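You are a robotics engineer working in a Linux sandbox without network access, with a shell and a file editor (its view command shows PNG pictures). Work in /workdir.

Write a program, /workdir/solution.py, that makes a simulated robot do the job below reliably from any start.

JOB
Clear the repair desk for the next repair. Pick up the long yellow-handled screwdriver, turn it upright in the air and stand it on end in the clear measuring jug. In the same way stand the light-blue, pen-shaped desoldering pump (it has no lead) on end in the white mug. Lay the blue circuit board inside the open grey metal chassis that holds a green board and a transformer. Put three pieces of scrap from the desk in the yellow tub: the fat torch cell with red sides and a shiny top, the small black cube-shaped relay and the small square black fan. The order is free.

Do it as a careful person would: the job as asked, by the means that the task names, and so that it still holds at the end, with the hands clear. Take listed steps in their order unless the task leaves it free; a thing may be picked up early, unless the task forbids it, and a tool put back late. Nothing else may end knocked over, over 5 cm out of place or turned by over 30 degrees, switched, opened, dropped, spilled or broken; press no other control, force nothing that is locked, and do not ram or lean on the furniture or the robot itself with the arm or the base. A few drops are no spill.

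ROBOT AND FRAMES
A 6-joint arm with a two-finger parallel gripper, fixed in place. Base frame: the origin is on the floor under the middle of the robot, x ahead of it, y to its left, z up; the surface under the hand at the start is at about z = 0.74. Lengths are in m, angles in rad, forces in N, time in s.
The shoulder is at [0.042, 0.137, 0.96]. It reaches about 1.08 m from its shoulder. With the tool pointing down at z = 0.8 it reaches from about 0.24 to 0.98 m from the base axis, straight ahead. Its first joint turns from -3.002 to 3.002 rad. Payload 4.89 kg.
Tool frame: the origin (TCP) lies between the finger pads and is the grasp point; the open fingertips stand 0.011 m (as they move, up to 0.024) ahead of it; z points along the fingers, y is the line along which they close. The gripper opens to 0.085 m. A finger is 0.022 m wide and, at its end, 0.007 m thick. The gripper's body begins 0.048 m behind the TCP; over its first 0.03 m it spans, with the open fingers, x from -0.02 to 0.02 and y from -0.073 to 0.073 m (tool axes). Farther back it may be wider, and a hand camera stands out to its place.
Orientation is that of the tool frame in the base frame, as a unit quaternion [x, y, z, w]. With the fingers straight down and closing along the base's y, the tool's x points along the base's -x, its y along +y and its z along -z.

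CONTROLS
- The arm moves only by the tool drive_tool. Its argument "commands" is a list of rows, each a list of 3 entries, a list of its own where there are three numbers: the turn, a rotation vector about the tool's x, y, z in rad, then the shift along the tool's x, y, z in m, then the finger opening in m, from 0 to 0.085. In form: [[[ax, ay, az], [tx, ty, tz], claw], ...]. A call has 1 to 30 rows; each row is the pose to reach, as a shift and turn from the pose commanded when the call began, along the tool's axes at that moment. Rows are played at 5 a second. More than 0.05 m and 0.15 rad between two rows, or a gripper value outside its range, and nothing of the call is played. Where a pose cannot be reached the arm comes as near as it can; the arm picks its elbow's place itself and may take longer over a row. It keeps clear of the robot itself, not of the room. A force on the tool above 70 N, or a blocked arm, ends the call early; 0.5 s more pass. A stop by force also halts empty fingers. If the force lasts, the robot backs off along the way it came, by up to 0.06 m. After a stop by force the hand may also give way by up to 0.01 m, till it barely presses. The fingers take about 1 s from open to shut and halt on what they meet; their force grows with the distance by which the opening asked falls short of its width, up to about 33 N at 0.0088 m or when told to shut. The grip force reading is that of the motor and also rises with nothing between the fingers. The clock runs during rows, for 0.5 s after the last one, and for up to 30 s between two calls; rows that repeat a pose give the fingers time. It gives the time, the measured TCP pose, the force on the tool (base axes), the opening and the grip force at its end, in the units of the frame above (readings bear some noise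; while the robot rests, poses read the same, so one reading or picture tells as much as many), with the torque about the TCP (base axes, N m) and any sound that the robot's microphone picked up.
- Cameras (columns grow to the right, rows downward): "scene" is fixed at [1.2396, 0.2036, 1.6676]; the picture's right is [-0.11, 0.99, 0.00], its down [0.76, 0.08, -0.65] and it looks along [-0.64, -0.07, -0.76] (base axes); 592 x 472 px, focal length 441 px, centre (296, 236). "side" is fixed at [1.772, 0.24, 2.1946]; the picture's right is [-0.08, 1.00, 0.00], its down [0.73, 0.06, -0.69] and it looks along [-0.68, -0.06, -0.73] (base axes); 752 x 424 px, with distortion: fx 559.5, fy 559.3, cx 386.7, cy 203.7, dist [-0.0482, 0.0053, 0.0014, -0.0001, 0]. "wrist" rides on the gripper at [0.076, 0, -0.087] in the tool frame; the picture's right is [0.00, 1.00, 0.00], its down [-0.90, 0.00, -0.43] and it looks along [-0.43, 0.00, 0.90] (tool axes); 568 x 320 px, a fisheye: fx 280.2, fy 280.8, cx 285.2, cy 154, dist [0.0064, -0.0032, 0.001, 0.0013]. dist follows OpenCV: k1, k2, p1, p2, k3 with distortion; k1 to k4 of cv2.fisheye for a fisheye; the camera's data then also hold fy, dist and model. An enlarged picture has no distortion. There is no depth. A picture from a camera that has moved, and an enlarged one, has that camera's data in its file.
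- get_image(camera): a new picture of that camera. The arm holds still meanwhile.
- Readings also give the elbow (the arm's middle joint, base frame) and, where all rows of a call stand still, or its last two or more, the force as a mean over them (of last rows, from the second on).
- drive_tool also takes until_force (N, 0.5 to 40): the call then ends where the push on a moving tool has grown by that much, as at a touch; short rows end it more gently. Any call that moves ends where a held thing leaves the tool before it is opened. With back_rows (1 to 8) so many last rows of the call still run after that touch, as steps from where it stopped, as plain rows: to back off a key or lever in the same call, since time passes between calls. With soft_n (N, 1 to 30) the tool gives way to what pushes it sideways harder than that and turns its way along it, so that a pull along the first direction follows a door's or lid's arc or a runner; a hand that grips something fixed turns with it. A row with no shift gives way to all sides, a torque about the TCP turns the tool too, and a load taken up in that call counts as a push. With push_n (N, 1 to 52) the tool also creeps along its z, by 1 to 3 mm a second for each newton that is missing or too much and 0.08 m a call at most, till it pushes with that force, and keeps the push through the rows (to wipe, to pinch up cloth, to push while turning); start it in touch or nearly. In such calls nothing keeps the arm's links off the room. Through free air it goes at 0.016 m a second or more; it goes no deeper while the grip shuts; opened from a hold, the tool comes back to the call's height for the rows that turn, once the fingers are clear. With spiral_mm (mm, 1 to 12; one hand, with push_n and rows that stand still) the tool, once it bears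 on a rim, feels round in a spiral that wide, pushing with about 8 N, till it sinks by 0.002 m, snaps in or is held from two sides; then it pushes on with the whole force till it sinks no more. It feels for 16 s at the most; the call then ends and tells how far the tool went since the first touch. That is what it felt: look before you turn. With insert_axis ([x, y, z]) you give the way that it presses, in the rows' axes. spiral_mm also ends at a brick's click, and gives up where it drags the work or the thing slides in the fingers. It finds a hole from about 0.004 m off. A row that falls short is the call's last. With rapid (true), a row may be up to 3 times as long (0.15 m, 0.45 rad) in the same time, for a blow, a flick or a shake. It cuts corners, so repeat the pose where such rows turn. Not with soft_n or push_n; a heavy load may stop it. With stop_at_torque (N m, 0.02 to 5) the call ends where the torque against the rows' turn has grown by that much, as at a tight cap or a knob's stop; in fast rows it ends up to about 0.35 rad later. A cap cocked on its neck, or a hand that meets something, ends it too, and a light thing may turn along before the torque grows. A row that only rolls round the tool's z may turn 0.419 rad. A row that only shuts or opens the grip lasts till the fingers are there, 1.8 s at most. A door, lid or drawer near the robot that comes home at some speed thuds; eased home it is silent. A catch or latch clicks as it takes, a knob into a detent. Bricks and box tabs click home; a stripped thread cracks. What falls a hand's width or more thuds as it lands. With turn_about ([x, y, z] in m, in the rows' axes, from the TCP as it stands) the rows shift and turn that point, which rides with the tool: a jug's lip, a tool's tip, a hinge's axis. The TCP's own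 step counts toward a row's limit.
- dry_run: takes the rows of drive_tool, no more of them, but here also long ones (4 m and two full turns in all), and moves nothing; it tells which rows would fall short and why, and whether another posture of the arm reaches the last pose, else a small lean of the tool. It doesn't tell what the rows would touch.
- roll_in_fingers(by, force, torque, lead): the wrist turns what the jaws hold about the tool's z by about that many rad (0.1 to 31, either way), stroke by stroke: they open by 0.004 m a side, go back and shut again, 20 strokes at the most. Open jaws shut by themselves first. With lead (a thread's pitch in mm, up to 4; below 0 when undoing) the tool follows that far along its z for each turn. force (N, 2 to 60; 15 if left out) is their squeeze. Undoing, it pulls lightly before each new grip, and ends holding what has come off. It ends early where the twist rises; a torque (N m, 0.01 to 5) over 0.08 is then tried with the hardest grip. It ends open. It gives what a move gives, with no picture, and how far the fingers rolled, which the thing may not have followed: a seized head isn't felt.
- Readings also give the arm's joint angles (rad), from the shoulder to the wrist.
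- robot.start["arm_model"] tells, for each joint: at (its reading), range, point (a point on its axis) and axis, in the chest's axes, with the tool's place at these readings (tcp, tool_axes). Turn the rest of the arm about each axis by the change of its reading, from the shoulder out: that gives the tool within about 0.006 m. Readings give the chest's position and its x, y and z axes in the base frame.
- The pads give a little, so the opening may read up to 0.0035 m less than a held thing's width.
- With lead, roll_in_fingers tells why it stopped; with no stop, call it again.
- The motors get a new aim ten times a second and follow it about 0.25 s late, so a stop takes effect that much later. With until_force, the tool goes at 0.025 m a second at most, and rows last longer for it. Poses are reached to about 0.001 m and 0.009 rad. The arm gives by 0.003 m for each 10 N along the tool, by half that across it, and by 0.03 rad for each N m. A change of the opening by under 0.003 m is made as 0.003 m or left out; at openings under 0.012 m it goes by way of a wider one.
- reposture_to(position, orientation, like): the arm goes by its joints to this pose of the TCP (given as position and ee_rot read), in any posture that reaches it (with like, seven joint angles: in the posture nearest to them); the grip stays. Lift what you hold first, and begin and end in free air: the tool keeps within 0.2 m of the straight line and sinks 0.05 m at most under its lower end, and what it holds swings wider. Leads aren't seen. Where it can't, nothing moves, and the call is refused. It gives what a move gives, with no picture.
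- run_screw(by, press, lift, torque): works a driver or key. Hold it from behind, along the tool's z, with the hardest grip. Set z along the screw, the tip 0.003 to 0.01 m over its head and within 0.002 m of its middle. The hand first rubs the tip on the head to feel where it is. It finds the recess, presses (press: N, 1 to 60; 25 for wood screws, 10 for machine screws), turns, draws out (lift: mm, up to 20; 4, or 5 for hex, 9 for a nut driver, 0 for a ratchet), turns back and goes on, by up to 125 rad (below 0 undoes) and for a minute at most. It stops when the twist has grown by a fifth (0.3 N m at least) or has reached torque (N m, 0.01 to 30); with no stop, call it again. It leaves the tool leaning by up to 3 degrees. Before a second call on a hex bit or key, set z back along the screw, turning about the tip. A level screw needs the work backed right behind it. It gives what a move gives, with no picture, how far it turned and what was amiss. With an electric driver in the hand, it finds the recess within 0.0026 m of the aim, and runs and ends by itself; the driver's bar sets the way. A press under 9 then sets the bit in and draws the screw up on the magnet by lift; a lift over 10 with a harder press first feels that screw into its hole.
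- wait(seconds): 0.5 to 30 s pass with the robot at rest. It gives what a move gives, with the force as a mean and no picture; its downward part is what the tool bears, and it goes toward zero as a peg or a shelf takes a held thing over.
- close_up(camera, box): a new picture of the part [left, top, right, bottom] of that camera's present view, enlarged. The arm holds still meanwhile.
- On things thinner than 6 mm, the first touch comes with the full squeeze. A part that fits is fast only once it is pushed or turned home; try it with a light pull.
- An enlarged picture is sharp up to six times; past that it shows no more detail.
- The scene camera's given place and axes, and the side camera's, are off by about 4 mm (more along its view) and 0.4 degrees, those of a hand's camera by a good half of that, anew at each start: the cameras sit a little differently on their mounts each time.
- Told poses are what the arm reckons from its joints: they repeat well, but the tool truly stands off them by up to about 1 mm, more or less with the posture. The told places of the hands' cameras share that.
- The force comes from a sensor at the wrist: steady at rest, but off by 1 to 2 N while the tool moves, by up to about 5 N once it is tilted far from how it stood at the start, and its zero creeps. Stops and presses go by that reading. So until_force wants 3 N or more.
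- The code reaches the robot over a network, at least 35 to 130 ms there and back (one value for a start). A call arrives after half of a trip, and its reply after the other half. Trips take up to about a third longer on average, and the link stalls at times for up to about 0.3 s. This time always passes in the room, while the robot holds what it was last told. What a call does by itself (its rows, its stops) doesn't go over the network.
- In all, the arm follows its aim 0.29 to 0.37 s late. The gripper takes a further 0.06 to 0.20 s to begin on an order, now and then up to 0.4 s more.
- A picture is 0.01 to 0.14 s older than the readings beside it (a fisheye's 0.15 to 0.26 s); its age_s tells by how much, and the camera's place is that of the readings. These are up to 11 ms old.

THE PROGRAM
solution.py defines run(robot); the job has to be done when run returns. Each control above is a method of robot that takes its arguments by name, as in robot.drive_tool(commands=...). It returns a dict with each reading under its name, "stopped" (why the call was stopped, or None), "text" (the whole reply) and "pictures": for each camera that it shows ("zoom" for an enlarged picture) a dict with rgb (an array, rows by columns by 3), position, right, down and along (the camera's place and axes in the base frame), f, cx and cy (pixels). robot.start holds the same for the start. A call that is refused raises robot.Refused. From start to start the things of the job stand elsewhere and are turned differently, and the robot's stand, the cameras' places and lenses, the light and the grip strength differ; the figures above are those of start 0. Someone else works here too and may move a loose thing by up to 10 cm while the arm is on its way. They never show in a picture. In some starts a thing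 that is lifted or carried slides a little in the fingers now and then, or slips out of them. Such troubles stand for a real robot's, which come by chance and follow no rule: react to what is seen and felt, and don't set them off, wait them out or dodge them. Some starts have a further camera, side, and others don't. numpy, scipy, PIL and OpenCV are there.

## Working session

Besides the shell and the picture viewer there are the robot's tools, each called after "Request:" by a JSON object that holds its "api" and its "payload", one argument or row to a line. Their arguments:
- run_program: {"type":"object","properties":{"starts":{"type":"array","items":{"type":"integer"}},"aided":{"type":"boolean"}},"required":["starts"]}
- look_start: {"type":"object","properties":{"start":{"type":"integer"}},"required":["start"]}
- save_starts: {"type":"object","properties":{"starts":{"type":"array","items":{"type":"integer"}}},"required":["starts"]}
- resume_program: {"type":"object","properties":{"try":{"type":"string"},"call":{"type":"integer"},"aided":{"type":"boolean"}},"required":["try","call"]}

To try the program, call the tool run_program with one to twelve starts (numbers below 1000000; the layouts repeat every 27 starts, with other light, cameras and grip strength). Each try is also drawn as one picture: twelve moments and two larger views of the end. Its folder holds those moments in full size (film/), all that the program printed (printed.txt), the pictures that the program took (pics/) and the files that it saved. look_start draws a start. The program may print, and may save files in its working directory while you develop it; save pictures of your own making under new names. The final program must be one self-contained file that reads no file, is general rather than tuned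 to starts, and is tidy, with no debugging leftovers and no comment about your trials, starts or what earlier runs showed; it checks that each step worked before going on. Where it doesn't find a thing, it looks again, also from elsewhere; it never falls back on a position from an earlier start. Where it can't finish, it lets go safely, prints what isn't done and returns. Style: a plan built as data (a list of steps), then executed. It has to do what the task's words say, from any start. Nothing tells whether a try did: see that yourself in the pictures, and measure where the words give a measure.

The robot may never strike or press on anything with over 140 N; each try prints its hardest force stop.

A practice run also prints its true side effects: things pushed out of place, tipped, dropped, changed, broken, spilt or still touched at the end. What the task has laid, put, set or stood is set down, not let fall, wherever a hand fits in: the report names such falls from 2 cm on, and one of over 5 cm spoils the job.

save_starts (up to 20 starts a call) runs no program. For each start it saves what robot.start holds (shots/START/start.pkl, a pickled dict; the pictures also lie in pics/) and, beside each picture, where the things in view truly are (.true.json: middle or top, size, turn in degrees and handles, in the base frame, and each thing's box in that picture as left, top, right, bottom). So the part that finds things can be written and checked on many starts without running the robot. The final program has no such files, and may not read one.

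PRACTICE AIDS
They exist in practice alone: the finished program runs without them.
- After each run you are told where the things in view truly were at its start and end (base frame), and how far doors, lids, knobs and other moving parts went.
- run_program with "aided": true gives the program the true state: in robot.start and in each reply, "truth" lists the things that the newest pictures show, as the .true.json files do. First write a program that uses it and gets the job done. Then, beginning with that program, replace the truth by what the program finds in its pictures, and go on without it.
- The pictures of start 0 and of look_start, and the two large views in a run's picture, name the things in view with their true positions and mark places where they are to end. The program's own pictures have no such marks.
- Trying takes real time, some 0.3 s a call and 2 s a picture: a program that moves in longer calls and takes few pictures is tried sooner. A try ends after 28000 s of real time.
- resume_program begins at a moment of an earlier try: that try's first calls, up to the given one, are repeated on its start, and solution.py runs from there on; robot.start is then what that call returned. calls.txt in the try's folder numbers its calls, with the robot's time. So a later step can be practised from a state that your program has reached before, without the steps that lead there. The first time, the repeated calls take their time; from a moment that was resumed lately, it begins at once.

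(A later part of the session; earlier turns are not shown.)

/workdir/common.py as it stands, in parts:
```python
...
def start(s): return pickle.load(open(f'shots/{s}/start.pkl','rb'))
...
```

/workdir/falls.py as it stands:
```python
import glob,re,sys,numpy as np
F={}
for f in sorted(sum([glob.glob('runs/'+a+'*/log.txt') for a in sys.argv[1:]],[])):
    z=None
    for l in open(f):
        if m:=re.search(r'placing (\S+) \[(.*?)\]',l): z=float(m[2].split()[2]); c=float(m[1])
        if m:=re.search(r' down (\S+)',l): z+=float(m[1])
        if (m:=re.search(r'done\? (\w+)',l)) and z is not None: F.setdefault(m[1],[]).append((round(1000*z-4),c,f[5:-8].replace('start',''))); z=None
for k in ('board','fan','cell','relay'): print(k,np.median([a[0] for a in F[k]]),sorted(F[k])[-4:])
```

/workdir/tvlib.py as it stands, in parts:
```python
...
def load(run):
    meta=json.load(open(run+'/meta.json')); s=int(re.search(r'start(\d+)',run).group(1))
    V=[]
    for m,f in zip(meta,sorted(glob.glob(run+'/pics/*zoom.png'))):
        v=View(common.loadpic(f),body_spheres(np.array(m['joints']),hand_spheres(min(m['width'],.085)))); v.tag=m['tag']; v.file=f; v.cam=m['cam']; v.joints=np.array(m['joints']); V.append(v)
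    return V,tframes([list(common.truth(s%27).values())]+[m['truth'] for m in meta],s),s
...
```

Request:
{"api": "run_program", "payload": {
  "starts": [1024,1026,1027,1028,1029,1030,1031,1051]
}}

```text
start 1024: the program ran to its end; ended at 480 s after 215 calls; force stops 0; side effects: none; picture: runs/029_start1024/film.png
truly, at the start (base frame, m): red torch cell middle [0.188, 0.434, 0.771], turned 115.0 degrees; flat cell tub middle [0.892, 0.25, 0.78], turned 137.0 degrees; blunt flat screwdriver middle [0.254, 0.339, 0.75], turned -135.0 degrees; jug top [0.638, 0.452, 0.744], turned -45.0 degrees; desoldering pump middle [0.053, 0.536, 0.75], turned -137.0 degrees; circuit board middle [0.706, 0.257, 0.747], turned 157.0 degrees; open receiver chassis middle [0.513, 0.089, 0.772], turned -130.0 degrees; relay middle [0.715, 0.633, 0.752], turned 136.0 degrees; salvaged fan middle [0.824, 0.387, 0.75], turned -175.0 degrees; yellow penlight cell middle [0.291, 0.552, 0.759], turned -107.0 degrees; open-backed remote middle [0.339, 0.538, 0.751], turned -107.0 degrees; open-backed remote power button middle [0.406, 0.517, 0.764], slid to -0.0 (shut 0.0, open 0.003); pliers middle [0.412, 0.376, 0.748], turned -45.0 degrees; test mug middle [0.389, 0.247, 0.787], turned -31.0 degrees; stubby screwdriver middle [0.488, 0.417, 0.756], turned -35.0 degrees; relay middle [0.283, 0.665, 0.752], turned -25.0 degrees
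truly, at the end (base frame, m): red torch cell middle [0.857, 0.246, 0.794], turned -73.0 degrees; flat cell tub middle [0.89, 0.252, 0.78], turned 137.0 degrees; blunt flat screwdriver middle [0.633, 0.468, 0.829], turned -34.0 degrees; jug top [0.637, 0.45, 0.744], turned -48.0 degrees; desoldering pump middle [0.368, 0.24, 0.825], turned 83.0 degrees; circuit board middle [0.429, 0.062, 0.752], turned -39.0 degrees; open receiver chassis middle [0.513, 0.089, 0.772], turned -130.0 degrees; relay middle [0.888, 0.277, 0.776], turned 122.0 degrees; salvaged fan middle [0.891, 0.256, 0.754], turned 109.0 degrees
truly, parts that move: open-backed remote power button slides from 0 (shut) to 3 (open) mm: -0 at the start, -0 to -0 on the way, -0 at the end; capacitor tester test button slides from 0 (shut) to 3 (open) mm: -0 at the start, -0 to -0 on the way, -0 at the end; yellow clamp lamp top switch turns from 0 (shut) to 44 (open) degrees: -0 at the start, -0 to -0 on the way, -0 at the end; second salvaged fan rotor turns from 0 (shut) to 360 (open) degrees: -0 at the start, -0.3 to -0 on the way, -0.3 at the end; remote tester power switch turns from 0 (shut) to 44 (open) degrees: -0 at the start, -0 to -0 on the way, -0 at the end; capacitor discharger discharge button slides from 0 (shut) to 3 (open) mm: -0 at the start, -0 to -0 on the way, -0 at the end

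start 1026: the program ran to its end; ended at 451 s after 192 calls; force stops 0; side effects: none; picture: runs/029_start1026/film.png
truly, at the start (base frame, m): red torch cell middle [0.224, 0.358, 0.771], turned 78.0 degrees; flat cell tub middle [0.551, -0.126, 0.78], turned 83.0 degrees; blunt flat screwdriver middle [0.319, 0.26, 0.75], turned 180.0 degrees; jug top [0.714, -0.04, 0.744], turned 59.0 degrees; desoldering pump middle [0.393, 0.53, 0.75], turned -5.0 degrees; test mug top [0.259, 0.145, 0.747], turned 44.0 degrees; circuit board middle [0.942, -0.106, 0.747], turned 19.0 degrees; open receiver chassis middle [0.36, -0.085, 0.772], turned -82.0 degrees; relay middle [0.873, 0.148, 0.752], turned 39.0 degrees; salvaged fan middle [0.727, -0.201, 0.75], turned 137.0 degrees; yellow clamp lamp top switch middle [0.645, -0.285, 1.153], turned to -0.0 degrees (shut 0.0, open 44.0); thick copper wire spool middle [0.473, -0.367, 0.77], turned -41.0 degrees; speaker driver middle [0.555, -0.297, 0.757], turned -129.0 degrees; medium capacitor middle [0.561, -0.391, 0.76], turned 46.0 degrees; ring choke middle [0.422, -0.259, 0.747], turned 94.0 degrees; tied wire bundle middle [0.517, -0.495, 0.747], turned 41.0 degrees
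truly, at the end (base frame, m): red torch cell middle [0.54, -0.156, 0.761], turned 169.0 degrees; flat cell tub middle [0.551, -0.126, 0.78], turned 83.0 degrees; blunt flat screwdriver middle [0.749, -0.064, 0.844], turned 150.0 degrees; jug top [0.714, -0.042, 0.744], turned 60.0 degrees; desoldering pump middle [0.267, 0.17, 0.836], turned -104.0 degrees; test mug top [0.259, 0.145, 0.747], turned 44.0 degrees; circuit board middle [0.323, -0.158, 0.752], turned 10.0 degrees; open receiver chassis middle [0.36, -0.085, 0.772], turned -82.0 degrees; relay middle [0.567, -0.094, 0.776], turned 86.0 degrees; salvaged fan middle [0.57, -0.098, 0.754], turned -101.0 degrees; yellow clamp lamp top switch middle [0.645, -0.285, 1.153], turned to -0.0 degrees (shut 0.0, open 44.0)
truly, parts that move: yellow clamp lamp top switch turns from 0 (shut) to 44 (open) degrees: -0 at the start, -0 to -0 on the way, -0 at the end; capacitor tester test button slides from 0 (shut) to 3 (open) mm: -0 at the start, -0 to -0 on the way, -0 at the end; bench power supply power switch turns from 0 (shut) to 44 (open) degrees: -0 at the start, -0 to -0 on the way, -0 at the end; remote tester power switch turns from 0 (shut) to 44 (open) degrees: -0 at the start, -0 to -0 on the way, -0 at the end; second salvaged fan rotor turns from 0 (shut) to 360 (open) degrees: 0 at the start, -0.3 to 0.5 on the way, 0.5 at the end; open-backed remote power button slides from 0 (shut) to 3 (open) mm: -0 at the start, -0 to -0 on the way, -0 at the end; repair desk right drawer slides from 0 (shut) to 390 (open) mm: 0 at the start, 0 to 0 on the way, 0 at the end; capacitor discharger discharge button slides from 0 (shut) to 3 (open) mm: -0 at the start, -0 to -0 on the way, -0 at the end

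start 1027: the program ran to its end; ended at 427 s after 184 calls; force stops 0; side effects: none; picture: runs/029_start1027/film.png
truly, at the start (base frame, m): red torch cell middle [0.427, -0.295, 0.771], turned -52.0 degrees; flat cell tub middle [0.291, -0.734, 0.78], turned 152.0 degrees; blunt flat screwdriver middle [0.392, -0.221, 0.75], turned -154.0 degrees; jug top [0.452, -0.638, 0.744], turned -135.0 degrees; desoldering pump middle [0.549, -0.102, 0.75], turned 161.0 degrees; test mug top [0.187, -0.281, 0.747], turned -9.0 degrees; circuit board middle [0.242, -0.918, 0.747], turned -164.0 degrees; open receiver chassis middle [0.124, -0.527, 0.772], turned -127.0 degrees; relay middle [0.399, -0.925, 0.752], turned 158.0 degrees; salvaged fan middle [0.515, -0.741, 0.75], turned -89.0 degrees; ring choke middle [0.045, -0.693, 0.747], turned 49.0 degrees; yellow clamp lamp top switch middle [0.184, -0.869, 1.153], turned to -0.0 degrees (shut 0.0, open 44.0); test mug middle [0.204, -0.284, 0.787], turned -9.0 degrees; thick copper wire spool middle [0.005, -0.806, 0.77], turned -86.0 degrees
truly, at the end (base frame, m): red torch cell middle [0.258, -0.711, 0.775], turned 7.0 degrees; flat cell tub middle [0.292, -0.734, 0.78], turned 152.0 degrees; blunt flat screwdriver middle [0.47, -0.598, 0.844], turned -114.0 degrees; jug top [0.452, -0.638, 0.744], turned -135.0 degrees; desoldering pump middle [0.162, -0.274, 0.837], turned -10.0 degrees; test mug top [0.187, -0.281, 0.747], turned -9.0 degrees; circuit board middle [0.044, -0.55, 0.751], turned 60.0 degrees; open receiver chassis middle [0.124, -0.527, 0.772], turned -127.0 degrees; relay middle [0.317, -0.739, 0.776], turned -76.0 degrees; salvaged fan middle [0.298, -0.736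, 0.754], turned 62.0 degrees; yellow clamp lamp top switch middle [0.184, -0.869, 1.153], turned to -0.0 degrees (shut 0.0, open 44.0)
truly, parts that move: yellow clamp lamp top switch turns from 0 (shut) to 44 (open) degrees: -0 at the start, -0 to -0 on the way, -0 at the end; capacitor tester test button slides from 0 (shut) to 3 (open) mm: -0 at the start, -0 to -0 on the way, -0 at the end; bench power supply power switch turns from 0 (shut) to 44 (open) degrees: -0 at the start, -0 to -0 on the way, -0 at the end; second salvaged fan rotor turns from 0 (shut) to 360 (open) degrees: 0 at the start, 0 to 0.3 on the way, 0.3 at the end; capacitor discharger discharge button slides from 0 (shut) to 3 (open) mm: -0 at the start, -0 to -0 on the way, -0 at the end; open-backed remote power button slides from 0 (shut) to 3 (open) mm: -0 at the start, -0 to -0 on the way, -0 at the end; repair desk right drawer slides from 0 (shut) to 390 (open) mm: 0 at the start, 0 to 0 on the way, 0 at the end; remote tester power switch turns from 0 (shut) to 44 (open) degrees: -0 at the start, -0 to -0 on the way, -0 at the end

start 1028: the program ran to its end; ended at 393 s after 178 calls; force stops 0; side effects: none; picture: runs/029_start1028/film.png
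truly, at the start (base frame, m): red torch cell middle [0.197, 0.628, 0.771], turned -21.0 degrees; flat cell tub middle [0.695, 0.244, 0.78], turned -145.0 degrees; blunt flat screwdriver middle [0.254, 0.339, 0.75], turned -135.0 degrees; jug top [0.638, 0.452, 0.744], turned -45.0 degrees; desoldering pump middle [0.123, 0.512, 0.75], turned -135.0 degrees; circuit board middle [0.88, 0.208, 0.747], turned 137.0 degrees; open receiver chassis middle [0.499, 0.112, 0.772], turned 44.0 degrees; relay middle [0.72, 0.543, 0.752], turned 51.0 degrees; salvaged fan middle [0.821, 0.418, 0.75], turned -58.0 degrees; open-backed remote power button middle [0.406, 0.517, 0.764], slid to -0.0 (shut 0.0, open 0.003); remote tester power switch middle [0.52, 0.464, 0.771], turned to -0.0 degrees (shut 0.0, open 44.0); stubby screwdriver middle [0.488, 0.417, 0.756], turned -35.0 degrees; remote tester middle [0.544, 0.509, 0.777], turned -70.0 degrees; pliers middle [0.412, 0.376, 0.748], turned -45.0 degrees; open-backed remote middle [0.339, 0.537, 0.751], turned -107.0 degrees; test mug middle [0.371, 0.283, 0.787], turned 134.0 degrees
truly, at the end (base frame, m): red torch cell middle [0.724, 0.273, 0.775], turned 31.0 degrees; flat cell tub middle [0.695, 0.244, 0.78], turned -145.0 degrees; blunt flat screwdriver middle [0.677, 0.437, 0.845], turned 160.0 degrees; jug top [0.638, 0.452, 0.744], turned -45.0 degrees; desoldering pump middle [0.385, 0.287, 0.825], turned -82.0 degrees; test mug top [0.383, 0.27, 0.747], turned 134.0 degrees; circuit board middle [0.583, 0.119, 0.751], turned 42.0 degrees; open receiver chassis middle [0.499, 0.112, 0.772], turned 44.0 degrees; relay middle [0.695, 0.239, 0.776], turned 92.0 degrees; salvaged fan middle [0.683, 0.249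, 0.754], turned 125.0 degrees
truly, parts that move: open-backed remote power button slides from 0 (shut) to 3 (open) mm: -0 at the start, -0 to -0 on the way, -0 at the end; remote tester power switch turns from 0 (shut) to 44 (open) degrees: -0 at the start, -0 to -0 on the way, -0 at the end; capacitor tester test button slides from 0 (shut) to 3 (open) mm: -0 at the start, -0 to -0 on the way, -0 at the end; yellow clamp lamp top switch turns from 0 (shut) to 44 (open) degrees: -0 at the start, -0 to -0 on the way, -0 at the end; second salvaged fan rotor turns from 0 (shut) to 360 (open) degrees: -0 at the start, -0 to 0.8 on the way, 0.8 at the end; repair desk right drawer slides from 0 (shut) to 390 (open) mm: 0 at the start, 0 to 0 on the way, 0 at the end; capacitor discharger discharge button slides from 0 (shut) to 3 (open) mm: -0 at the start, -0 to -0 on the way, -0 at the end

start 1029: the program ran to its end; ended at 374 s after 178 calls; force stops 0; side effects: none; picture: runs/029_start1029/film.png
truly, at the start (base frame, m): red torch cell middle [0.417, 0.554, 0.771], turned -160.0 degrees; flat cell tub middle [0.6, -0.01, 0.78], turned -90.0 degrees; blunt flat screwdriver middle [0.329, 0.47, 0.75], turned 72.0 degrees; jug top [0.671, 0.168, 0.744], turned -90.0 degrees; desoldering pump middle [0.219, 0.613, 0.75], turned 66.0 degrees; circuit board middle [0.86, -0.01, 0.747], turned 96.0 degrees; open receiver chassis middle [0.37, 0.033, 0.772], turned -14.0 degrees; relay middle [0.688, -0.103, 0.752], turned -123.0 degrees; salvaged fan middle [0.832, 0.187, 0.75], turned 22.0 degrees; stubby screwdriver middle [0.54, 0.25, 0.756], turned -80.0 degrees; remote tester power switch middle [0.596, 0.261, 0.771], turned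 to -0.0 degrees (shut 0.0, open 44.0); pliers middle [0.457, 0.274, 0.748], turned -90.0 degrees; measuring jug middle [0.671, 0.154, 0.812], turned -90.0 degrees; remote tester middle [0.645, 0.275, 0.777], turned -115.0 degrees; open-backed remote power button middle [0.553, 0.378, 0.764], slid to -0.0 (shut 0.0, open 0.003); test mug middle [0.247, 0.283, 0.787], turned -77.0 degrees
truly, at the end (base frame, m): red torch cell middle [0.592, 0.031, 0.775], turned 135.0 degrees; flat cell tub middle [0.6, -0.01, 0.78], turned -90.0 degrees; blunt flat screwdriver middle [0.711, 0.154, 0.845], turned 164.0 degrees; jug top [0.673, 0.171, 0.744], turned -93.0 degrees; desoldering pump middle [0.247, 0.275, 0.837], turned 96.0 degrees; test mug top [0.243, 0.3, 0.747], turned -76.0 degrees; circuit board middle [0.416, -0.027, 0.752], turned 70.0 degrees; open receiver chassis middle [0.37, 0.033, 0.772], turned -14.0 degrees; relay middle [0.596, -0.038, 0.776], turned -72.0 degrees; salvaged fan middle [0.601, -0.016, 0.754], turned -90.0 degrees; yellow clamp lamp top switch middle [0.645, -0.185, 1.153], turned to -0.0 degrees (shut 0.0, open 44.0)
truly, parts that move: remote tester power switch turns from 0 (shut) to 44 (open) degrees: -0 at the start, -0 to -0 on the way, -0 at the end; open-backed remote power button slides from 0 (shut) to 3 (open) mm: -0 at the start, -0 to -0 on the way, -0 at the end; yellow clamp lamp top switch turns from 0 (shut) to 44 (open) degrees: -0 at the start, -0 to -0 on the way, -0 at the end; capacitor tester test button slides from 0 (shut) to 3 (open) mm: -0 at the start, -0 to -0 on the way, -0 at the end; second salvaged fan rotor turns from 0 (shut) to 360 (open) degrees: 0 at the start, -0.3 to 0 on the way, -0.3 at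 the end; capacitor discharger discharge button slides from 0 (shut) to 3 (open) mm: -0 at the start, -0 to -0 on the way, -0 at the end; repair desk right drawer slides from 0 (shut) to 390 (open) mm: 0 at the start, 0 to 0 on the way, 0 at the end

start 1030: the program ran to its end; ended at 402 s after 191 calls; force stops 0; side effects: none; picture: runs/029_start1030/film.png
truly, at the start (base frame, m): red torch cell middle [0.328, 0.105, 0.771], turned 104.0 degrees; flat cell tub middle [0.778, -0.35, 0.78], turned 83.0 degrees; blunt flat screwdriver middle [0.419, 0.06, 0.75], turned 180.0 degrees; jug top [0.771, -0.132, 0.744], turned -90.0 degrees; desoldering pump middle [0.406, 0.239, 0.75], turned 158.0 degrees; test mug top [0.426, -0.019, 0.747], turned -105.0 degrees; circuit board middle [0.912, -0.107, 0.747], turned -173.0 degrees; open receiver chassis middle [0.43, -0.285, 0.772], turned -95.0 degrees; relay middle [0.962, 0.004, 0.752], turned 177.0 degrees; salvaged fan middle [0.974, -0.273, 0.75], turned 26.0 degrees; yellow penlight cell middle [0.596, 0.184, 0.759], turned -152.0 degrees; open-backed remote middle [0.62, 0.14, 0.751], turned -152.0 degrees; open-backed remote power button middle [0.653, 0.078, 0.764], slid to -0.0 (shut 0.0, open 0.003); relay middle [0.67, 0.27, 0.752], turned -70.0 degrees; test mug middle [0.421, -0.036, 0.787], turned -105.0 degrees; pliers middle [0.557, -0.026, 0.748], turned -90.0 degrees
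truly, at the end (base frame, m): red torch cell middle [0.792, -0.307, 0.775], turned 139.0 degrees; flat cell tub middle [0.778, -0.35, 0.78], turned 83.0 degrees; blunt flat screwdriver middle [0.8, -0.158, 0.844], turned 143.0 degrees; jug top [0.771, -0.132, 0.744], turned -90.0 degrees; desoldering pump middle [0.451, -0.014, 0.837], turned 179.0 degrees; test mug top [0.426, -0.019, 0.747], turned -105.0 degrees; circuit board middle [0.376, -0.338, 0.751], turned 166.0 degrees; open receiver chassis middle [0.43, -0.285, 0.772], turned -95.0 degrees; relay middle [0.791, -0.361, 0.776], turned 58.0 degrees; salvaged fan middle [0.775, -0.364, 0.754], turned 49.0 degrees
truly, parts that move: open-backed remote power button slides from 0 (shut) to 3 (open) mm: -0 at the start, -0 to -0 on the way, -0 at the end; bench power supply power switch turns from 0 (shut) to 44 (open) degrees: -0 at the start, -0 to -0 on the way, -0 at the end; capacitor tester test button slides from 0 (shut) to 3 (open) mm: -0 at the start, -0 to -0 on the way, -0 at the end; bench power supply voltage knob turns from -90 (shut) to 90 (open) degrees: -90 at the start, -90 to -90 on the way, -90 at the end; yellow clamp lamp top switch turns from 0 (shut) to 44 (open) degrees: -0 at the start, -0 to -0 on the way, -0 at the end; second salvaged fan rotor turns from 0 (shut) to 360 (open) degrees: 0 at the start, -0.2 to 0 on the way, -0.2 at the end; remote tester power switch turns from 0 (shut) to 44 (open) degrees: -0 at the start, -0 to -0 on the way, -0 at the end; capacitor discharger discharge button slides from 0 (shut) to 3 (open) mm: -0 at the start, -0 to -0 on the way, -0 at the end

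start 1031: the program ran to its end; ended at 473 s after 209 calls; force stops 0; side effects: none; picture: runs/029_start1031/film.png
truly, at the start (base frame, m): red torch cell middle [0.262, -0.135, 0.771], turned 92.0 degrees; flat cell tub middle [0.662, -0.473, 0.78], turned 84.0 degrees; blunt flat screwdriver middle [0.369, -0.09, 0.75], turned 180.0 degrees; jug top [0.721, -0.282, 0.744], turned -90.0 degrees; desoldering pump middle [0.338, 0.181, 0.75], turned 78.0 degrees; test mug top [0.402, 0.009, 0.747], turned 175.0 degrees; circuit board middle [0.758, -0.633, 0.747], turned -87.0 degrees; open receiver chassis middle [0.327, -0.384, 0.772], turned -78.0 degrees; relay middle [0.821, -0.444, 0.752], turned 16.0 degrees; salvaged fan middle [0.916, -0.498, 0.75], turned 65.0 degrees; test mug middle [0.384, 0.01, 0.787], turned 175.0 degrees; yellow penlight cell middle [0.546, 0.035, 0.759], turned -152.0 degrees; open-backed remote middle [0.57, -0.01, 0.751], turned -152.0 degrees; relay middle [0.62, 0.12, 0.752], turned -70.0 degrees; open-backed remote power button middle [0.603, -0.072, 0.764], slid to -0.0 (shut 0.0, open 0.003); medium capacitor middle [0.7, 0.095, 0.76], turned -90.0 degrees
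truly, at the end (base frame, m): red torch cell middle [0.672, -0.51, 0.761], turned -117.0 degrees; flat cell tub middle [0.664, -0.475, 0.78], turned 85.0 degrees; blunt flat screwdriver middle [0.732, -0.319, 0.844], turned 106.0 degrees; jug top [0.721, -0.282, 0.744], turned -90.0 degrees; desoldering pump middle [0.399, 0.035, 0.836], turned -87.0 degrees; test mug top [0.402, 0.009, 0.747], turned 175.0 degrees; circuit board middle [0.289, -0.449, 0.755], turned 87.0 degrees; open receiver chassis middle [0.327, -0.384, 0.772], turned -78.0 degrees; relay middle [0.66, -0.459, 0.776], turned 39.0 degrees; salvaged fan middle [0.659, -0.452, 0.754], turned 109.0 degrees
truly, parts that move: open-backed remote power button slides from 0 (shut) to 3 (open) mm: -0 at the start, -0 to -0 on the way, -0 at the end; bench power supply voltage knob turns from -90 (shut) to 90 (open) degrees: -90 at the start, -90 to -90 on the way, -90 at the end; bench power supply power switch turns from 0 (shut) to 44 (open) degrees: -0 at the start, -0 to -0 on the way, -0 at the end; capacitor tester test button slides from 0 (shut) to 3 (open) mm: -0 at the start, -0 to -0 on the way, -0 at the end; yellow clamp lamp top switch turns from 0 (shut) to 44 (open) degrees: -0 at the start, -0 to -0 on the way, -0 at the end; second salvaged fan rotor turns from 0 (shut) to 360 (open) degrees: 0 at the start, -0.2 to 1.7 on the way, 1.7 at the end; remote tester power switch turns from 0 (shut) to 44 (open) degrees: -0 at the start, -0 to -0 on the way, -0 at the end; repair desk right drawer slides from 0 (shut) to 390 (open) mm: 0 at the start, 0 to 0 on the way, 0 at the end

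start 1051: the program ran to its end; ended at 480 s after 213 calls; force stops 0; side effects: none; picture: runs/029_start1051/film.png
truly, at the start (base frame, m): red torch cell middle [0.188, 0.434, 0.771], turned 115.0 degrees; flat cell tub middle [0.892, 0.25, 0.78], turned 137.0 degrees; blunt flat screwdriver middle [0.254, 0.339, 0.75], turned -135.0 degrees; jug top [0.638, 0.452, 0.744], turned -45.0 degrees; desoldering pump middle [0.053, 0.536, 0.75], turned -137.0 degrees; circuit board middle [0.706, 0.257, 0.747], turned 156.0 degrees; open receiver chassis middle [0.513, 0.089, 0.772], turned -130.0 degrees; relay middle [0.715, 0.633, 0.752], turned 136.0 degrees; salvaged fan middle [0.824, 0.387, 0.75], turned -175.0 degrees; open-backed remote power button middle [0.406, 0.517, 0.764], slid to -0.0 (shut 0.0, open 0.003); pliers middle [0.412, 0.376, 0.748], turned -45.0 degrees; stubby screwdriver middle [0.488, 0.417, 0.756], turned -35.0 degrees; remote tester power switch middle [0.52, 0.464, 0.771], turned to -0.0 degrees (shut 0.0, open 44.0); open-backed remote middle [0.339, 0.537, 0.751], turned -107.0 degrees; test mug middle [0.389, 0.247, 0.787], turned -31.0 degrees; remote tester middle [0.544, 0.509, 0.777], turned -70.0 degrees
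truly, at the end (base frame, m): red torch cell middle [0.863, 0.275, 0.775], turned 52.0 degrees; flat cell tub middle [0.888, 0.25, 0.78], turned 139.0 degrees; blunt flat screwdriver middle [0.646, 0.451, 0.83], turned 174.0 degrees; jug top [0.638, 0.452, 0.744], turned -45.0 degrees; desoldering pump middle [0.377, 0.281, 0.837], turned -102.0 degrees; test mug top [0.373, 0.256, 0.747], turned -31.0 degrees; circuit board middle [0.435, 0.073, 0.751], turned 146.0 degrees; open receiver chassis middle [0.513, 0.089, 0.772], turned -130.0 degrees; relay middle [0.913, 0.237, 0.774], turned 80.0 degrees; salvaged fan middle [0.894, 0.24, 0.754], turned -36.0 degrees
truly, parts that move: open-backed remote power button slides from 0 (shut) to 3 (open) mm: -0 at the start, -0 to -0 on the way, -0 at the end; remote tester power switch turns from 0 (shut) to 44 (open) degrees: -0 at the start, -0 to -0 on the way, -0 at the end; yellow clamp lamp top switch turns from 0 (shut) to 44 (open) degrees: -0 at the start, -0 to -0 on the way, -0 at the end; capacitor tester test button slides from 0 (shut) to 3 (open) mm: -0 at the start, -0 to -0 on the way, -0 at the end; second salvaged fan rotor turns from 0 (shut) to 360 (open) degrees: -0 at the start, -0 to 5.9 on the way, 5.8 at the end; capacitor discharger discharge button slides from 0 (shut) to 3 (open) mm: -0 at the start, -0 to -0 on the way, -0 at the end
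```

```bash
cd /workdir; python lg.py 029 2>&1 | cut -c1-200; python falls.py 029 | tail -30
```

```text
== 029_start1024 lean 0.090 bo117 fa228 ce286 re331 sc422 pu474
#26 grasp [.366 .000 -.931] .083 .276 None
#26 grasp [-.366 -.000 -.931] .083 .306 None
#26 grasp [.124 -.070 -.990] .083 .794 None
#26 grasp [-.124 .070 -.990] .083 .829 None
#26 grasp [.579 -.140 -.803] .071 4.2 None
#26 grasp [-.579 .140 -.803] .071 4.2 5.3
#26 SLIDE tub 11.5 .613 [-.077 .047]
#29 slid [-2.800 -.100 .200]
#36 placing 2.263 [.009 -.005 .030] [-.081 .303 .950] .002 [-.058 .077 -.995]
#58 SLIDE tub inf .497 [.077 -.046]
#61 slid [-1.000 -.300 -1.300]
#71 load screwdriver [6.0 1.419 -5.6] [.018 -.005 -.028] .650 .407 .024
#71 track jug [1] [.845 7.0] .530
#73 track jug [1] [.893 7.0] .502
#75 done? screwdriver .383 [-.008 .006 .096] [-.857 -.043 -.514]
#84 load pump [5.1 -2.009 -3.9] [.007 -.016 .007] .546 .271 .019
== 029_start1026 lean 0.090 bo143 fa242 ce298 re344 sc395 pu445
#19 track board [1] [-7.3 -2.855] .087
#19 SETBACK 86.3 the board has been moved
#47 done? cell .307 [-.035 .023 .014] [.317 .835 .450]
#48 done? cell .445 [-.054 .008 .029] [-.675 -.734 .080]
== 029_start1027 lean 0.090 bo156 fa208 ce257 re310 sc366 pu418

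== 029_start1028 lean 0.090 bo140 fa190 ce242 re287 sc339 pu387

== 029_start1029 lean 0.090 bo114 fa165 ce217 re262 sc318 pu368
#22 track chassis [1] [-.560 -.187] .388
#52 near jug 1 [[[.669 .169] .489] [[.610 .027] .259]]
#53 grasp [.000 .000 -1.000] .047 .621 None
#53 grasp [.100 .000 -.995] .047 .812 None
#60 load screwdriver [1.204 .978 -4.6] [-.005 -.009 -.004] .546 .346 .024
== 029_start1030 lean 0.090 bo116 fa164 ce216 re263 sc343 pu395
#53 grasp [-.099 -.140 -.985] .035 2.398 None
#53 grasp [.197 -.140 -.970] .035 2.442 .346
#53 SLIDE screwdriver 1.671 1.875 [.049 .076]
#56 slid [-.400 .600 -1.200]
#76 track mug [2] [-1.929 -2.080] .363
== 029_start1031 lean 0.090 bo145 fa225 ce278 re325 sc380 pu466
#15 cabinet [.985 .029] .378 1.571
#28 track fan [1] [3.9 -.553] .130
#28 SETBACK 174.5 the fan has been moved
#45 load cell [-.123 -.557 1.639] [-.033 -.128 .009] .756 .651 .034
#75 stop 409.1 row 7: the held thing left the tool [.800 .000 -.400] [.335 .159 .952] .000
#75 SETBACK 410.7 the pump slipped out of the fingers
== 029_start1051 lean 0.090 bo115 fa230 ce287 re336 sc425 pu474
#26 grasp [.366 .000 -.931] .083 .282 None
#26 grasp [-.366 -.000 -.931] .083 .308 None
#26 grasp [.124 -.070 -.990] .083 .763 None
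#26 grasp [-.124 .070 -.990] .083 .795 None
#26 grasp [.579 -.140 -.803] .071 4.2 None
#26 grasp [-.579 .140 -.803] .071 4.3 6.0
#26 SLIDE tub 11.4 .617 [-.076 .049]
#29 slid [-.300 -.300 1.000]
#31 near fan 1 [[[.817 .403] .447]]
#32 near fan 2 [[[.818 .402] .455] [[.862 .293] .210]]
#33 near fan 3 [[[.819 .403] .474]]
#33 grasp [-.247 -.000 -.969] .083 .151 2.207
#37 placing 2.284 [-.012 .000 .037] [-.121 .211 .970] .008 [.028 .122 -.992]
#60 SLIDE tub inf 1.528 [.072 -.047]
#63 slid [1.000 -2.300 -.200]
#65 near jug 1 [[[.637 .451] .500]]
#74 track jug [1] [-9.7 6.7] .782
board 5.5 [(6, 1.153, '029_1030'), (6, 1.184, '029_1031'), (7, 1.305, '029_1027'), (9, 1.082, '029_1028')]
fan 24.5 [(25, 1.625, '029_1028'), (25, 1.694, '029_1027'), (25, 2.284, '029_1051'), (28, 1.841, '029_1029')]
cell 9.0 [(10, 1.329, '029_1029'), (19, 0.964, '029_1031'), (20, 1.64, '029_1024'), (21, 1.401, '029_1026')]
relay 21.0 [(21, 1.565, '029_1028'), (22, 1.34, '029_1031'), (22, 1.878, '029_1026'), (26, 2.087, '029_1029')]
```

View /workdir/runs/029_start1024/film.png

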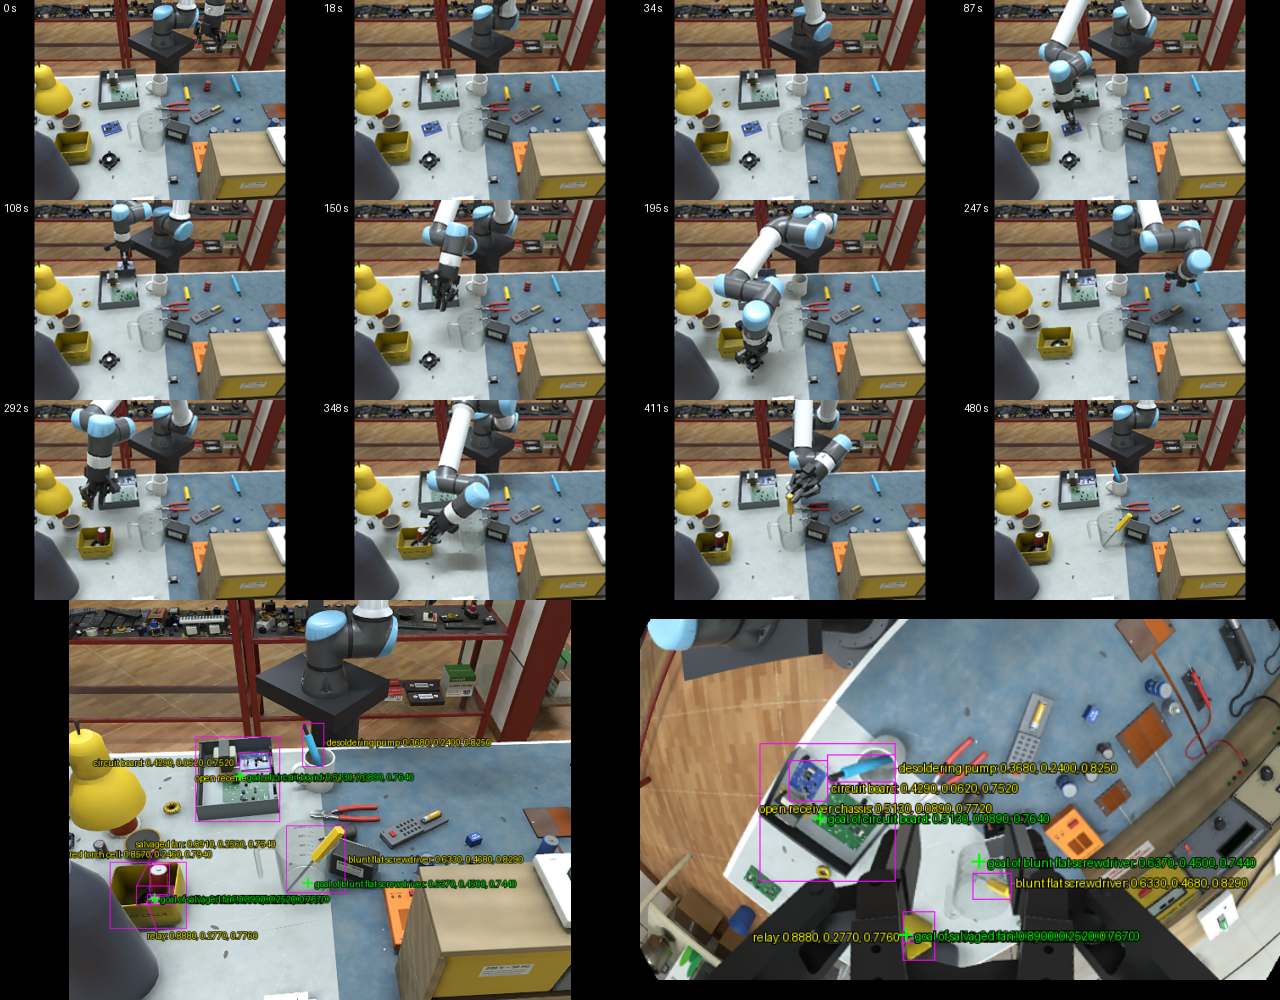

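```bash
cd /workdir && sed -n '178,215p' runs/029_start1024/calls.txt | cut -c1-200; grep -n "down\|DONE" runs/029_start1024/log.txt | tail -5
```

```text
178 410.8 s drive_tool
179 415.0 s drive_tool
180 415.1 s close_up
181 418.8 s drive_tool
182 420.3 s drive_tool
183 422.9 s drive_tool
184 423.0 s close_up
185 428.7 s drive_tool
186 428.8 s close_up
187 432.3 s drive_tool
188 432.4 s close_up
189 435.1 s drive_tool
190 438.0 s drive_tool
191 438.1 s close_up
192 440.8 s drive_tool
193 440.9 s close_up
194 443.4 s drive_tool
195 443.5 s close_up
196 445.4 s drive_tool
197 447.9 s drive_tool
198 448.0 s close_up
199 448.2 s close_up
200 453.4 s drive_tool
201 457.8 s drive_tool
202 457.9 s close_up
203 458.0 s close_up
204 459.9 s drive_tool
205 460.0 s close_up
206 460.1 s close_up
207 461.6 s drive_tool
208 467.9 s drive_tool
209 468.0 s close_up
210 470.8 s drive_tool
211 472.4 s drive_tool
212 474.7 s drive_tool
213 474.8 s close_up
214 479.8 s drive_tool
215 479.9 s close_up
92:99 #57 DONE relay 331.5
116:107 #73 down -0.001 [-3.0 1.200 0.100]
119:107 #75 DONE screwdriver 422.9
135:112 #86 down -0.001 [-0.100 0.300 -0.900]
138:112 #88 DONE pump 474.7
```

```bash
cd /workdir && cat > solution.py <<'EOF'
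import numpy as np
def run(robot):
    w = robot.start['grip_width']; print(w, robot.start['contact_force'], robot.start['position'])
    Z = [0, 0, 0]
    def pic(): robot.close_up(camera='wrist', box=[124, 0, 444, 320])
    print(robot.wait(seconds=0.5)['contact_force']); pic()
    r = robot.drive_tool(commands=[[Z, Z, w + 0.004]] * 5); print(r['grip_width'], r['contact_force']); pic()
    r = robot.drive_tool(commands=[[Z, Z, w + 0.018]] * 5); pic()
    robot.drive_tool(commands=[[Z, [0, 0, -0.01 * k], w + 0.018] for k in range(1, 8)]); robot.wait(seconds=2); pic()
EOF
```

```text
(no output)
```

Request:
{"api": "resume_program", "payload": {
  "try": "029_start1024",
  "call": 181
}}

```text
start 1024: the program ran to its end; ended at 429 s after 9 calls; force stops 0; side effects: none; picture: runs/030_start1024/film.png
truly, at the start (base frame, m): red torch cell middle [0.188, 0.434, 0.771], turned 115.0 degrees; flat cell tub middle [0.892, 0.25, 0.78], turned 137.0 degrees; blunt flat screwdriver middle [0.254, 0.339, 0.75], turned -135.0 degrees; jug top [0.638, 0.452, 0.744], turned -45.0 degrees; desoldering pump middle [0.053, 0.536, 0.75], turned -137.0 degrees; circuit board middle [0.706, 0.257, 0.747], turned 157.0 degrees; open receiver chassis middle [0.513, 0.089, 0.772], turned -130.0 degrees; relay middle [0.715, 0.633, 0.752], turned 136.0 degrees; salvaged fan middle [0.824, 0.387, 0.75], turned -175.0 degrees; yellow penlight cell middle [0.291, 0.552, 0.759], turned -107.0 degrees; open-backed remote middle [0.339, 0.538, 0.751], turned -107.0 degrees; open-backed remote power button middle [0.406, 0.517, 0.764], slid to -0.0 (shut 0.0, open 0.003); pliers middle [0.412, 0.376, 0.748], turned -45.0 degrees; test mug middle [0.389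, 0.247, 0.787], turned -31.0 degrees; stubby screwdriver middle [0.488, 0.417, 0.756], turned -35.0 degrees; relay middle [0.283, 0.665, 0.752], turned -25.0 degrees
truly, at the end (base frame, m): red torch cell middle [0.857, 0.246, 0.794], turned -73.0 degrees; flat cell tub middle [0.89, 0.252, 0.78], turned 137.0 degrees; blunt flat screwdriver middle [0.628, 0.449, 0.831], turned -3.0 degrees; jug top [0.638, 0.452, 0.744], turned -45.0 degrees; desoldering pump middle [0.053, 0.536, 0.75], turned -137.0 degrees; circuit board middle [0.429, 0.062, 0.752], turned -39.0 degrees; open receiver chassis middle [0.513, 0.089, 0.772], turned -130.0 degrees; relay middle [0.888, 0.277, 0.776], turned 122.0 degrees; salvaged fan middle [0.891, 0.256, 0.754], turned 109.0 degrees; measuring jug middle [0.648, 0.442, 0.812], turned -45.0 degrees; remote tester middle [0.544, 0.509, 0.777], turned -70.0 degrees; stubby screwdriver middle [0.488, 0.417, 0.756], turned -35.0 degrees; capacitor discharger discharge button middle [0.52, 0.652, 0.778], slid to -0.0 (shut 0.0, open 0.003); open-backed remote power button middle [0.406, 0.517, 0.764], slid to -0.0 (shut 0.0, open 0.003); capacitor discharger middle [0.562, 0.668, 0.757], turned -45.0 degrees; pliers middle [0.412, 0.376, 0.748], turned -45.0 degrees
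truly, parts that move: open-backed remote power button slides from 0 (shut) to 3 (open) mm: -0 at the start, -0 to -0 on the way, -0 at the end; yellow clamp lamp top switch turns from 0 (shut) to 44 (open) degrees: -0 at the start, -0 to -0 on the way, -0 at the end; second salvaged fan rotor turns from 0 (shut) to 360 (open) degrees: -0 at the start, -0.3 to -0 on the way, -0.3 at the end; capacitor discharger discharge button slides from 0 (shut) to 3 (open) mm: -0 at the start, -0 to -0 on the way, -0 at the end
0.024 [-3.3, 0.1, -0.6] [0.678, 0.4472, 0.9353]
[-3.3, 0.3, -0.5]
0.0276 [-3.2, 0.1, -1.1]
```

```bash
cd /workdir && ls runs/030_start1024/pics | head -20; cat mont.py; python mont.py 4 380 $(ls runs/030_start1024/pics/*zoom*.png | tail -4)
```

```text
215_zoom.json
215_zoom.png
217_zoom.json
217_zoom.png
219_zoom.json
219_zoom.png
222_zoom.json
222_zoom.png
import cv2,numpy as np,sys,os
def mont(ims,out,cols=3,w=500,labels=None):
    L=[]
    for k,i in enumerate(ims):
        lab=labels[k] if labels else (os.path.basename(i)[:8] if isinstance(i,str) else '')
        if isinstance(i,str): i=cv2.imread(i)
        i=cv2.resize(i,(w,int(round(w*i.shape[0]/i.shape[1]))),interpolation=cv2.INTER_AREA if i.shape[1]>w else cv2.INTER_CUBIC)
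        cv2.putText(i,lab,(3,14),0,0.45,(0,0,0),3); cv2.putText(i,lab,(3,14),0,0.45,(0,255,255),1); L.append(i)
    rows=[]
    for k in range(0,len(L),cols):
        r=L[k:k+cols]; h=max(i.shape[0] for i in r)
        r=[np.pad(i,((0,h-i.shape[0]),(0,0),(0,0))) for i in r]+[np.zeros((h,w,3),np.uint8)]*(cols-len(r))
        rows.append(np.hstack(r))
    cv2.imwrite(out,np.vstack(rows))
if __name__=='__main__': mont(sys.argv[3:],'/workdir/v/a.png',int(sys.argv[1]),int(sys.argv[2]))
```

View /workdir/v/a.png

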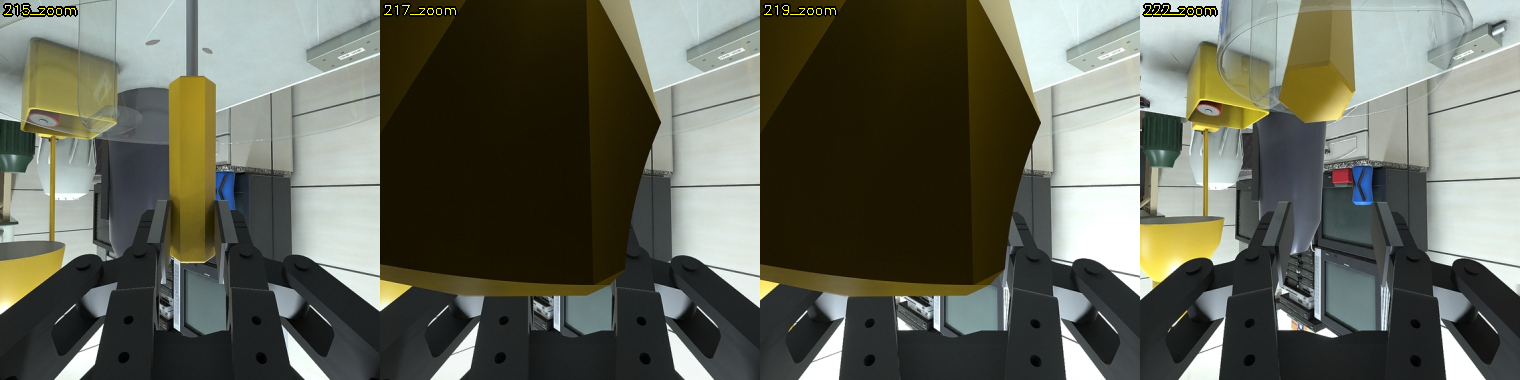

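```bash
cd /workdir && cat > solution.py <<'EOF'
import numpy as np
def run(robot):
    w = robot.start['grip_width']; print(robot.start['ee_rot'])
    Z = [0, 0, 0]
    def pic():
        r = robot.get_image(camera='scene')
        print([{k: v for k, v in t.items() if k != 'box'} for t in r['truth'] if 'blunt' in t['name']])
    pic(); robot.close_up(camera='scene', box=[200, 150, 400, 350]); robot.close_up(camera='wrist', box=[124, 0, 444, 320])
    robot.drive_tool(commands=[[Z, Z, w + 0.004]]); pic()
EOF
python - <<'EOF'
from t8 import *
m=json.load(open('runs/029_start1024/meta.json'))
for k in range(62,76):
    w=m[k]['where']; print(k,m[k]['cam'],m[k]['t'],np.array(w['jug'])[:2,3].round(4),np.array(w['screwdriver'])[:3,3].round(4),np.array(w['screwdriver'])[:3,0].round(3))
EOF
sed -n '100,120p' runs/029_start1024/log.txt | cut -c1-150
```

```text
62 wrist 368.9 [0.6351 0.4527] [0.2523 0.3407 0.74  ] [-0.707 -0.707  0.   ]
63 wrist 372.3 [0.6351 0.4527] [0.2523 0.3407 0.74  ] [-0.707 -0.707  0.   ]
64 wrist 377.5 [0.6366 0.4498] [0.2523 0.3407 0.74  ] [-0.707 -0.707  0.   ]
65 wrist 382.8 [0.6366 0.4498] [0.2537 0.341  0.74  ] [-0.707 -0.707  0.   ]
66 wrist 385.6 [0.6366 0.4498] [0.2544 0.341  0.74  ] [-0.708 -0.706  0.   ]
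67 wrist 388.2 [0.6366 0.4498] [0.2546 0.3407 0.74  ] [-0.702 -0.712  0.   ]
68 wrist 392.5 [0.6366 0.4498] [0.2723 0.361  0.8043] [-0.72  -0.694 -0.   ]
69 scene 392.5 [0.6366 0.4498] [0.2723 0.361  0.8043] [-0.72  -0.694 -0.   ]
70 wrist 402.2 [0.6366 0.4498] [0.6455 0.4489 1.0189] [ 0.002 -0.002 -1.   ]
71 scene 402.2 [0.6366 0.4498] [0.6455 0.4489 1.0189] [ 0.002 -0.002 -1.   ]
72 wrist 404.5 [0.6366 0.4498] [0.6456 0.4492 1.0194] [ 0.003  0.    -1.   ]
73 scene 404.5 [0.6366 0.4498] [0.6456 0.4492 1.0194] [ 0.003  0.    -1.   ]
74 wrist 415.0 [0.6366 0.4498] [0.6469 0.4492 0.8438] [ 0.006  0.001 -1.   ]
75 wrist 422.9 [0.6382 0.4514] [0.689  0.4463 0.8434] [-0.093  0.007 -0.996]
103 #62 near tub 1 [[[0.889 0.252] 0.635]]
103 #63 near jug 1 [[[0.637 0.450] 0.557]]
104 #64 near screwdriver 1 [[[0.254 0.341] 0.773]]
104 #64   grasp [0.389 0.000 -0.921] 0.047 0.235 0.098
105 #65 track screwdriver [1] [0.673 -0.077] 0.794
105 #66 track screwdriver [1] [0.204 -0.263] 0.769
105 #67 track screwdriver [1] [-0.926 0.822] 0.721
105 #67 shut screwdriver 0.024 [1.000 0.300 -0.100]
105 #69 load screwdriver [0.417 -0.045 -0.223] [0.008 -0.013 0.001] 0.533 0.512 0.024
105 #69 placing 0.108 [0.008 0.006 0.105] [-1.000 0.000 -0.000] 0.012 [-0.921 -0.028 -0.388]
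106 #71 load screwdriver [6.0 1.419 -5.6] [0.018 -0.005 -0.028] 0.650 0.407 0.024
106 #71 track jug [1] [0.845 7.0] 0.530
106 #71 placing 0.030 [0.008 0.006 0.105] [-1.000 -0.000 -0.000] 0.012 [-0.920 0.005 -0.393]
107 #73 load screwdriver [0.010 0.085 0.007] [-0.009 -0.003 -0.005] 0.696 0.698 0.024
107 #73 track jug [1] [0.893 7.0] 0.502
107 #73 stop 415.0 stopped in row 18: the force on the tool changed by as much as was ask [-3.0 1.200 0.100] [0.627 0.450 0.934] 0.024
107 #73 down -0.001 [-3.0 1.200 0.100]
107 #74 track jug [1] [1.660 1.587] 0.702
107 #75 done? screwdriver 0.383 [-0.008 0.006 0.096] [-0.857 -0.043 -0.514]
107 #75 DONE screwdriver 422.9
108 #76 near mug 1 [[[0.372 0.256] 0.581] [[0.473 0.236] 0.290]]
```

Request:
{"api": "resume_program", "payload": {
  "try": "029_start1024",
  "call": 181,
  "aided": true
}}

```text
start 1024: the program ran to its end; ended at 420 s after 5 calls; force stops 0; side effects: none; picture: runs/031_start1024/film.png
truly, at the start (base frame, m): red torch cell middle [0.188, 0.434, 0.771], turned 115.0 degrees; flat cell tub middle [0.892, 0.25, 0.78], turned 137.0 degrees; blunt flat screwdriver middle [0.254, 0.339, 0.75], turned -135.0 degrees; jug top [0.638, 0.452, 0.744], turned -45.0 degrees; desoldering pump middle [0.053, 0.536, 0.75], turned -137.0 degrees; circuit board middle [0.706, 0.257, 0.747], turned 157.0 degrees; open receiver chassis middle [0.513, 0.089, 0.772], turned -130.0 degrees; relay middle [0.715, 0.633, 0.752], turned 136.0 degrees; salvaged fan middle [0.824, 0.387, 0.75], turned -175.0 degrees; yellow penlight cell middle [0.291, 0.552, 0.759], turned -107.0 degrees; open-backed remote middle [0.339, 0.538, 0.751], turned -107.0 degrees; open-backed remote power button middle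 [0.406, 0.517, 0.764], slid to -0.0 (shut 0.0, open 0.003); pliers middle [0.412, 0.376, 0.748], turned -45.0 degrees; test mug middle [0.389, 0.247, 0.787], turned -31.0 degrees; stubby screwdriver middle [0.488, 0.417, 0.756], turned -35.0 degrees; relay middle [0.283, 0.665, 0.752], turned -25.0 degrees
truly, at the end (base frame, m): red torch cell middle [0.857, 0.246, 0.794], turned -73.0 degrees; flat cell tub middle [0.89, 0.252, 0.78], turned 137.0 degrees; blunt flat screwdriver middle [0.629, 0.452, 0.83], turned -7.0 degrees; jug top [0.638, 0.451, 0.744], turned -46.0 degrees; desoldering pump middle [0.053, 0.536, 0.75], turned -137.0 degrees; circuit board middle [0.429, 0.062, 0.752], turned -39.0 degrees; open receiver chassis middle [0.513, 0.089, 0.772], turned -130.0 degrees; relay middle [0.888, 0.277, 0.776], turned 122.0 degrees; salvaged fan middle [0.891, 0.256, 0.754], turned 109.0 degrees; measuring jug middle [0.648, 0.441, 0.812], turned -46.0 degrees; remote tester middle [0.544, 0.509, 0.777], turned -70.0 degrees; stubby screwdriver middle [0.488, 0.417, 0.756], turned -35.0 degrees; capacitor discharger discharge button middle [0.52, 0.652, 0.778], slid to -0.0 (shut 0.0, open 0.003); capacitor discharger middle [0.562, 0.668, 0.757], turned -45.0 degrees; tuner module middle [0.85, 0.614, 0.747], turned 137.0 degrees; open-backed remote power button middle [0.406, 0.517, 0.764], slid to -0.0 (shut 0.0, open 0.003)
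truly, parts that move: open-backed remote power button slides from 0 (shut) to 3 (open) mm: -0 at the start, -0 to -0 on the way, -0 at the end; capacitor discharger discharge button slides from 0 (shut) to 3 (open) mm: -0 at the start, -0 to -0 on the way, -0 at the end
[0.043, 0.858, -0.024, 0.511]
[{'name': 'blunt flat screwdriver', 'centre': [0.686, 0.447, 0.845], 'size': [0.202, 0.024, 0.021], 'yaw': 176.0, 'tilt': 84, 'foot_top_z': [0.743, 0.947], 'handles': [[0.691, 0.446, 0.901]]}]
[{'name': 'blunt flat screwdriver', 'centre': [0.629, 0.452, 0.83], 'size': [0.202, 0.024, 0.021], 'yaw': -7.0, 'tilt': 123, 'foot_top_z': [0.739, 0.92], 'handles': [[0.599, 0.456, 0.877]]}]
```

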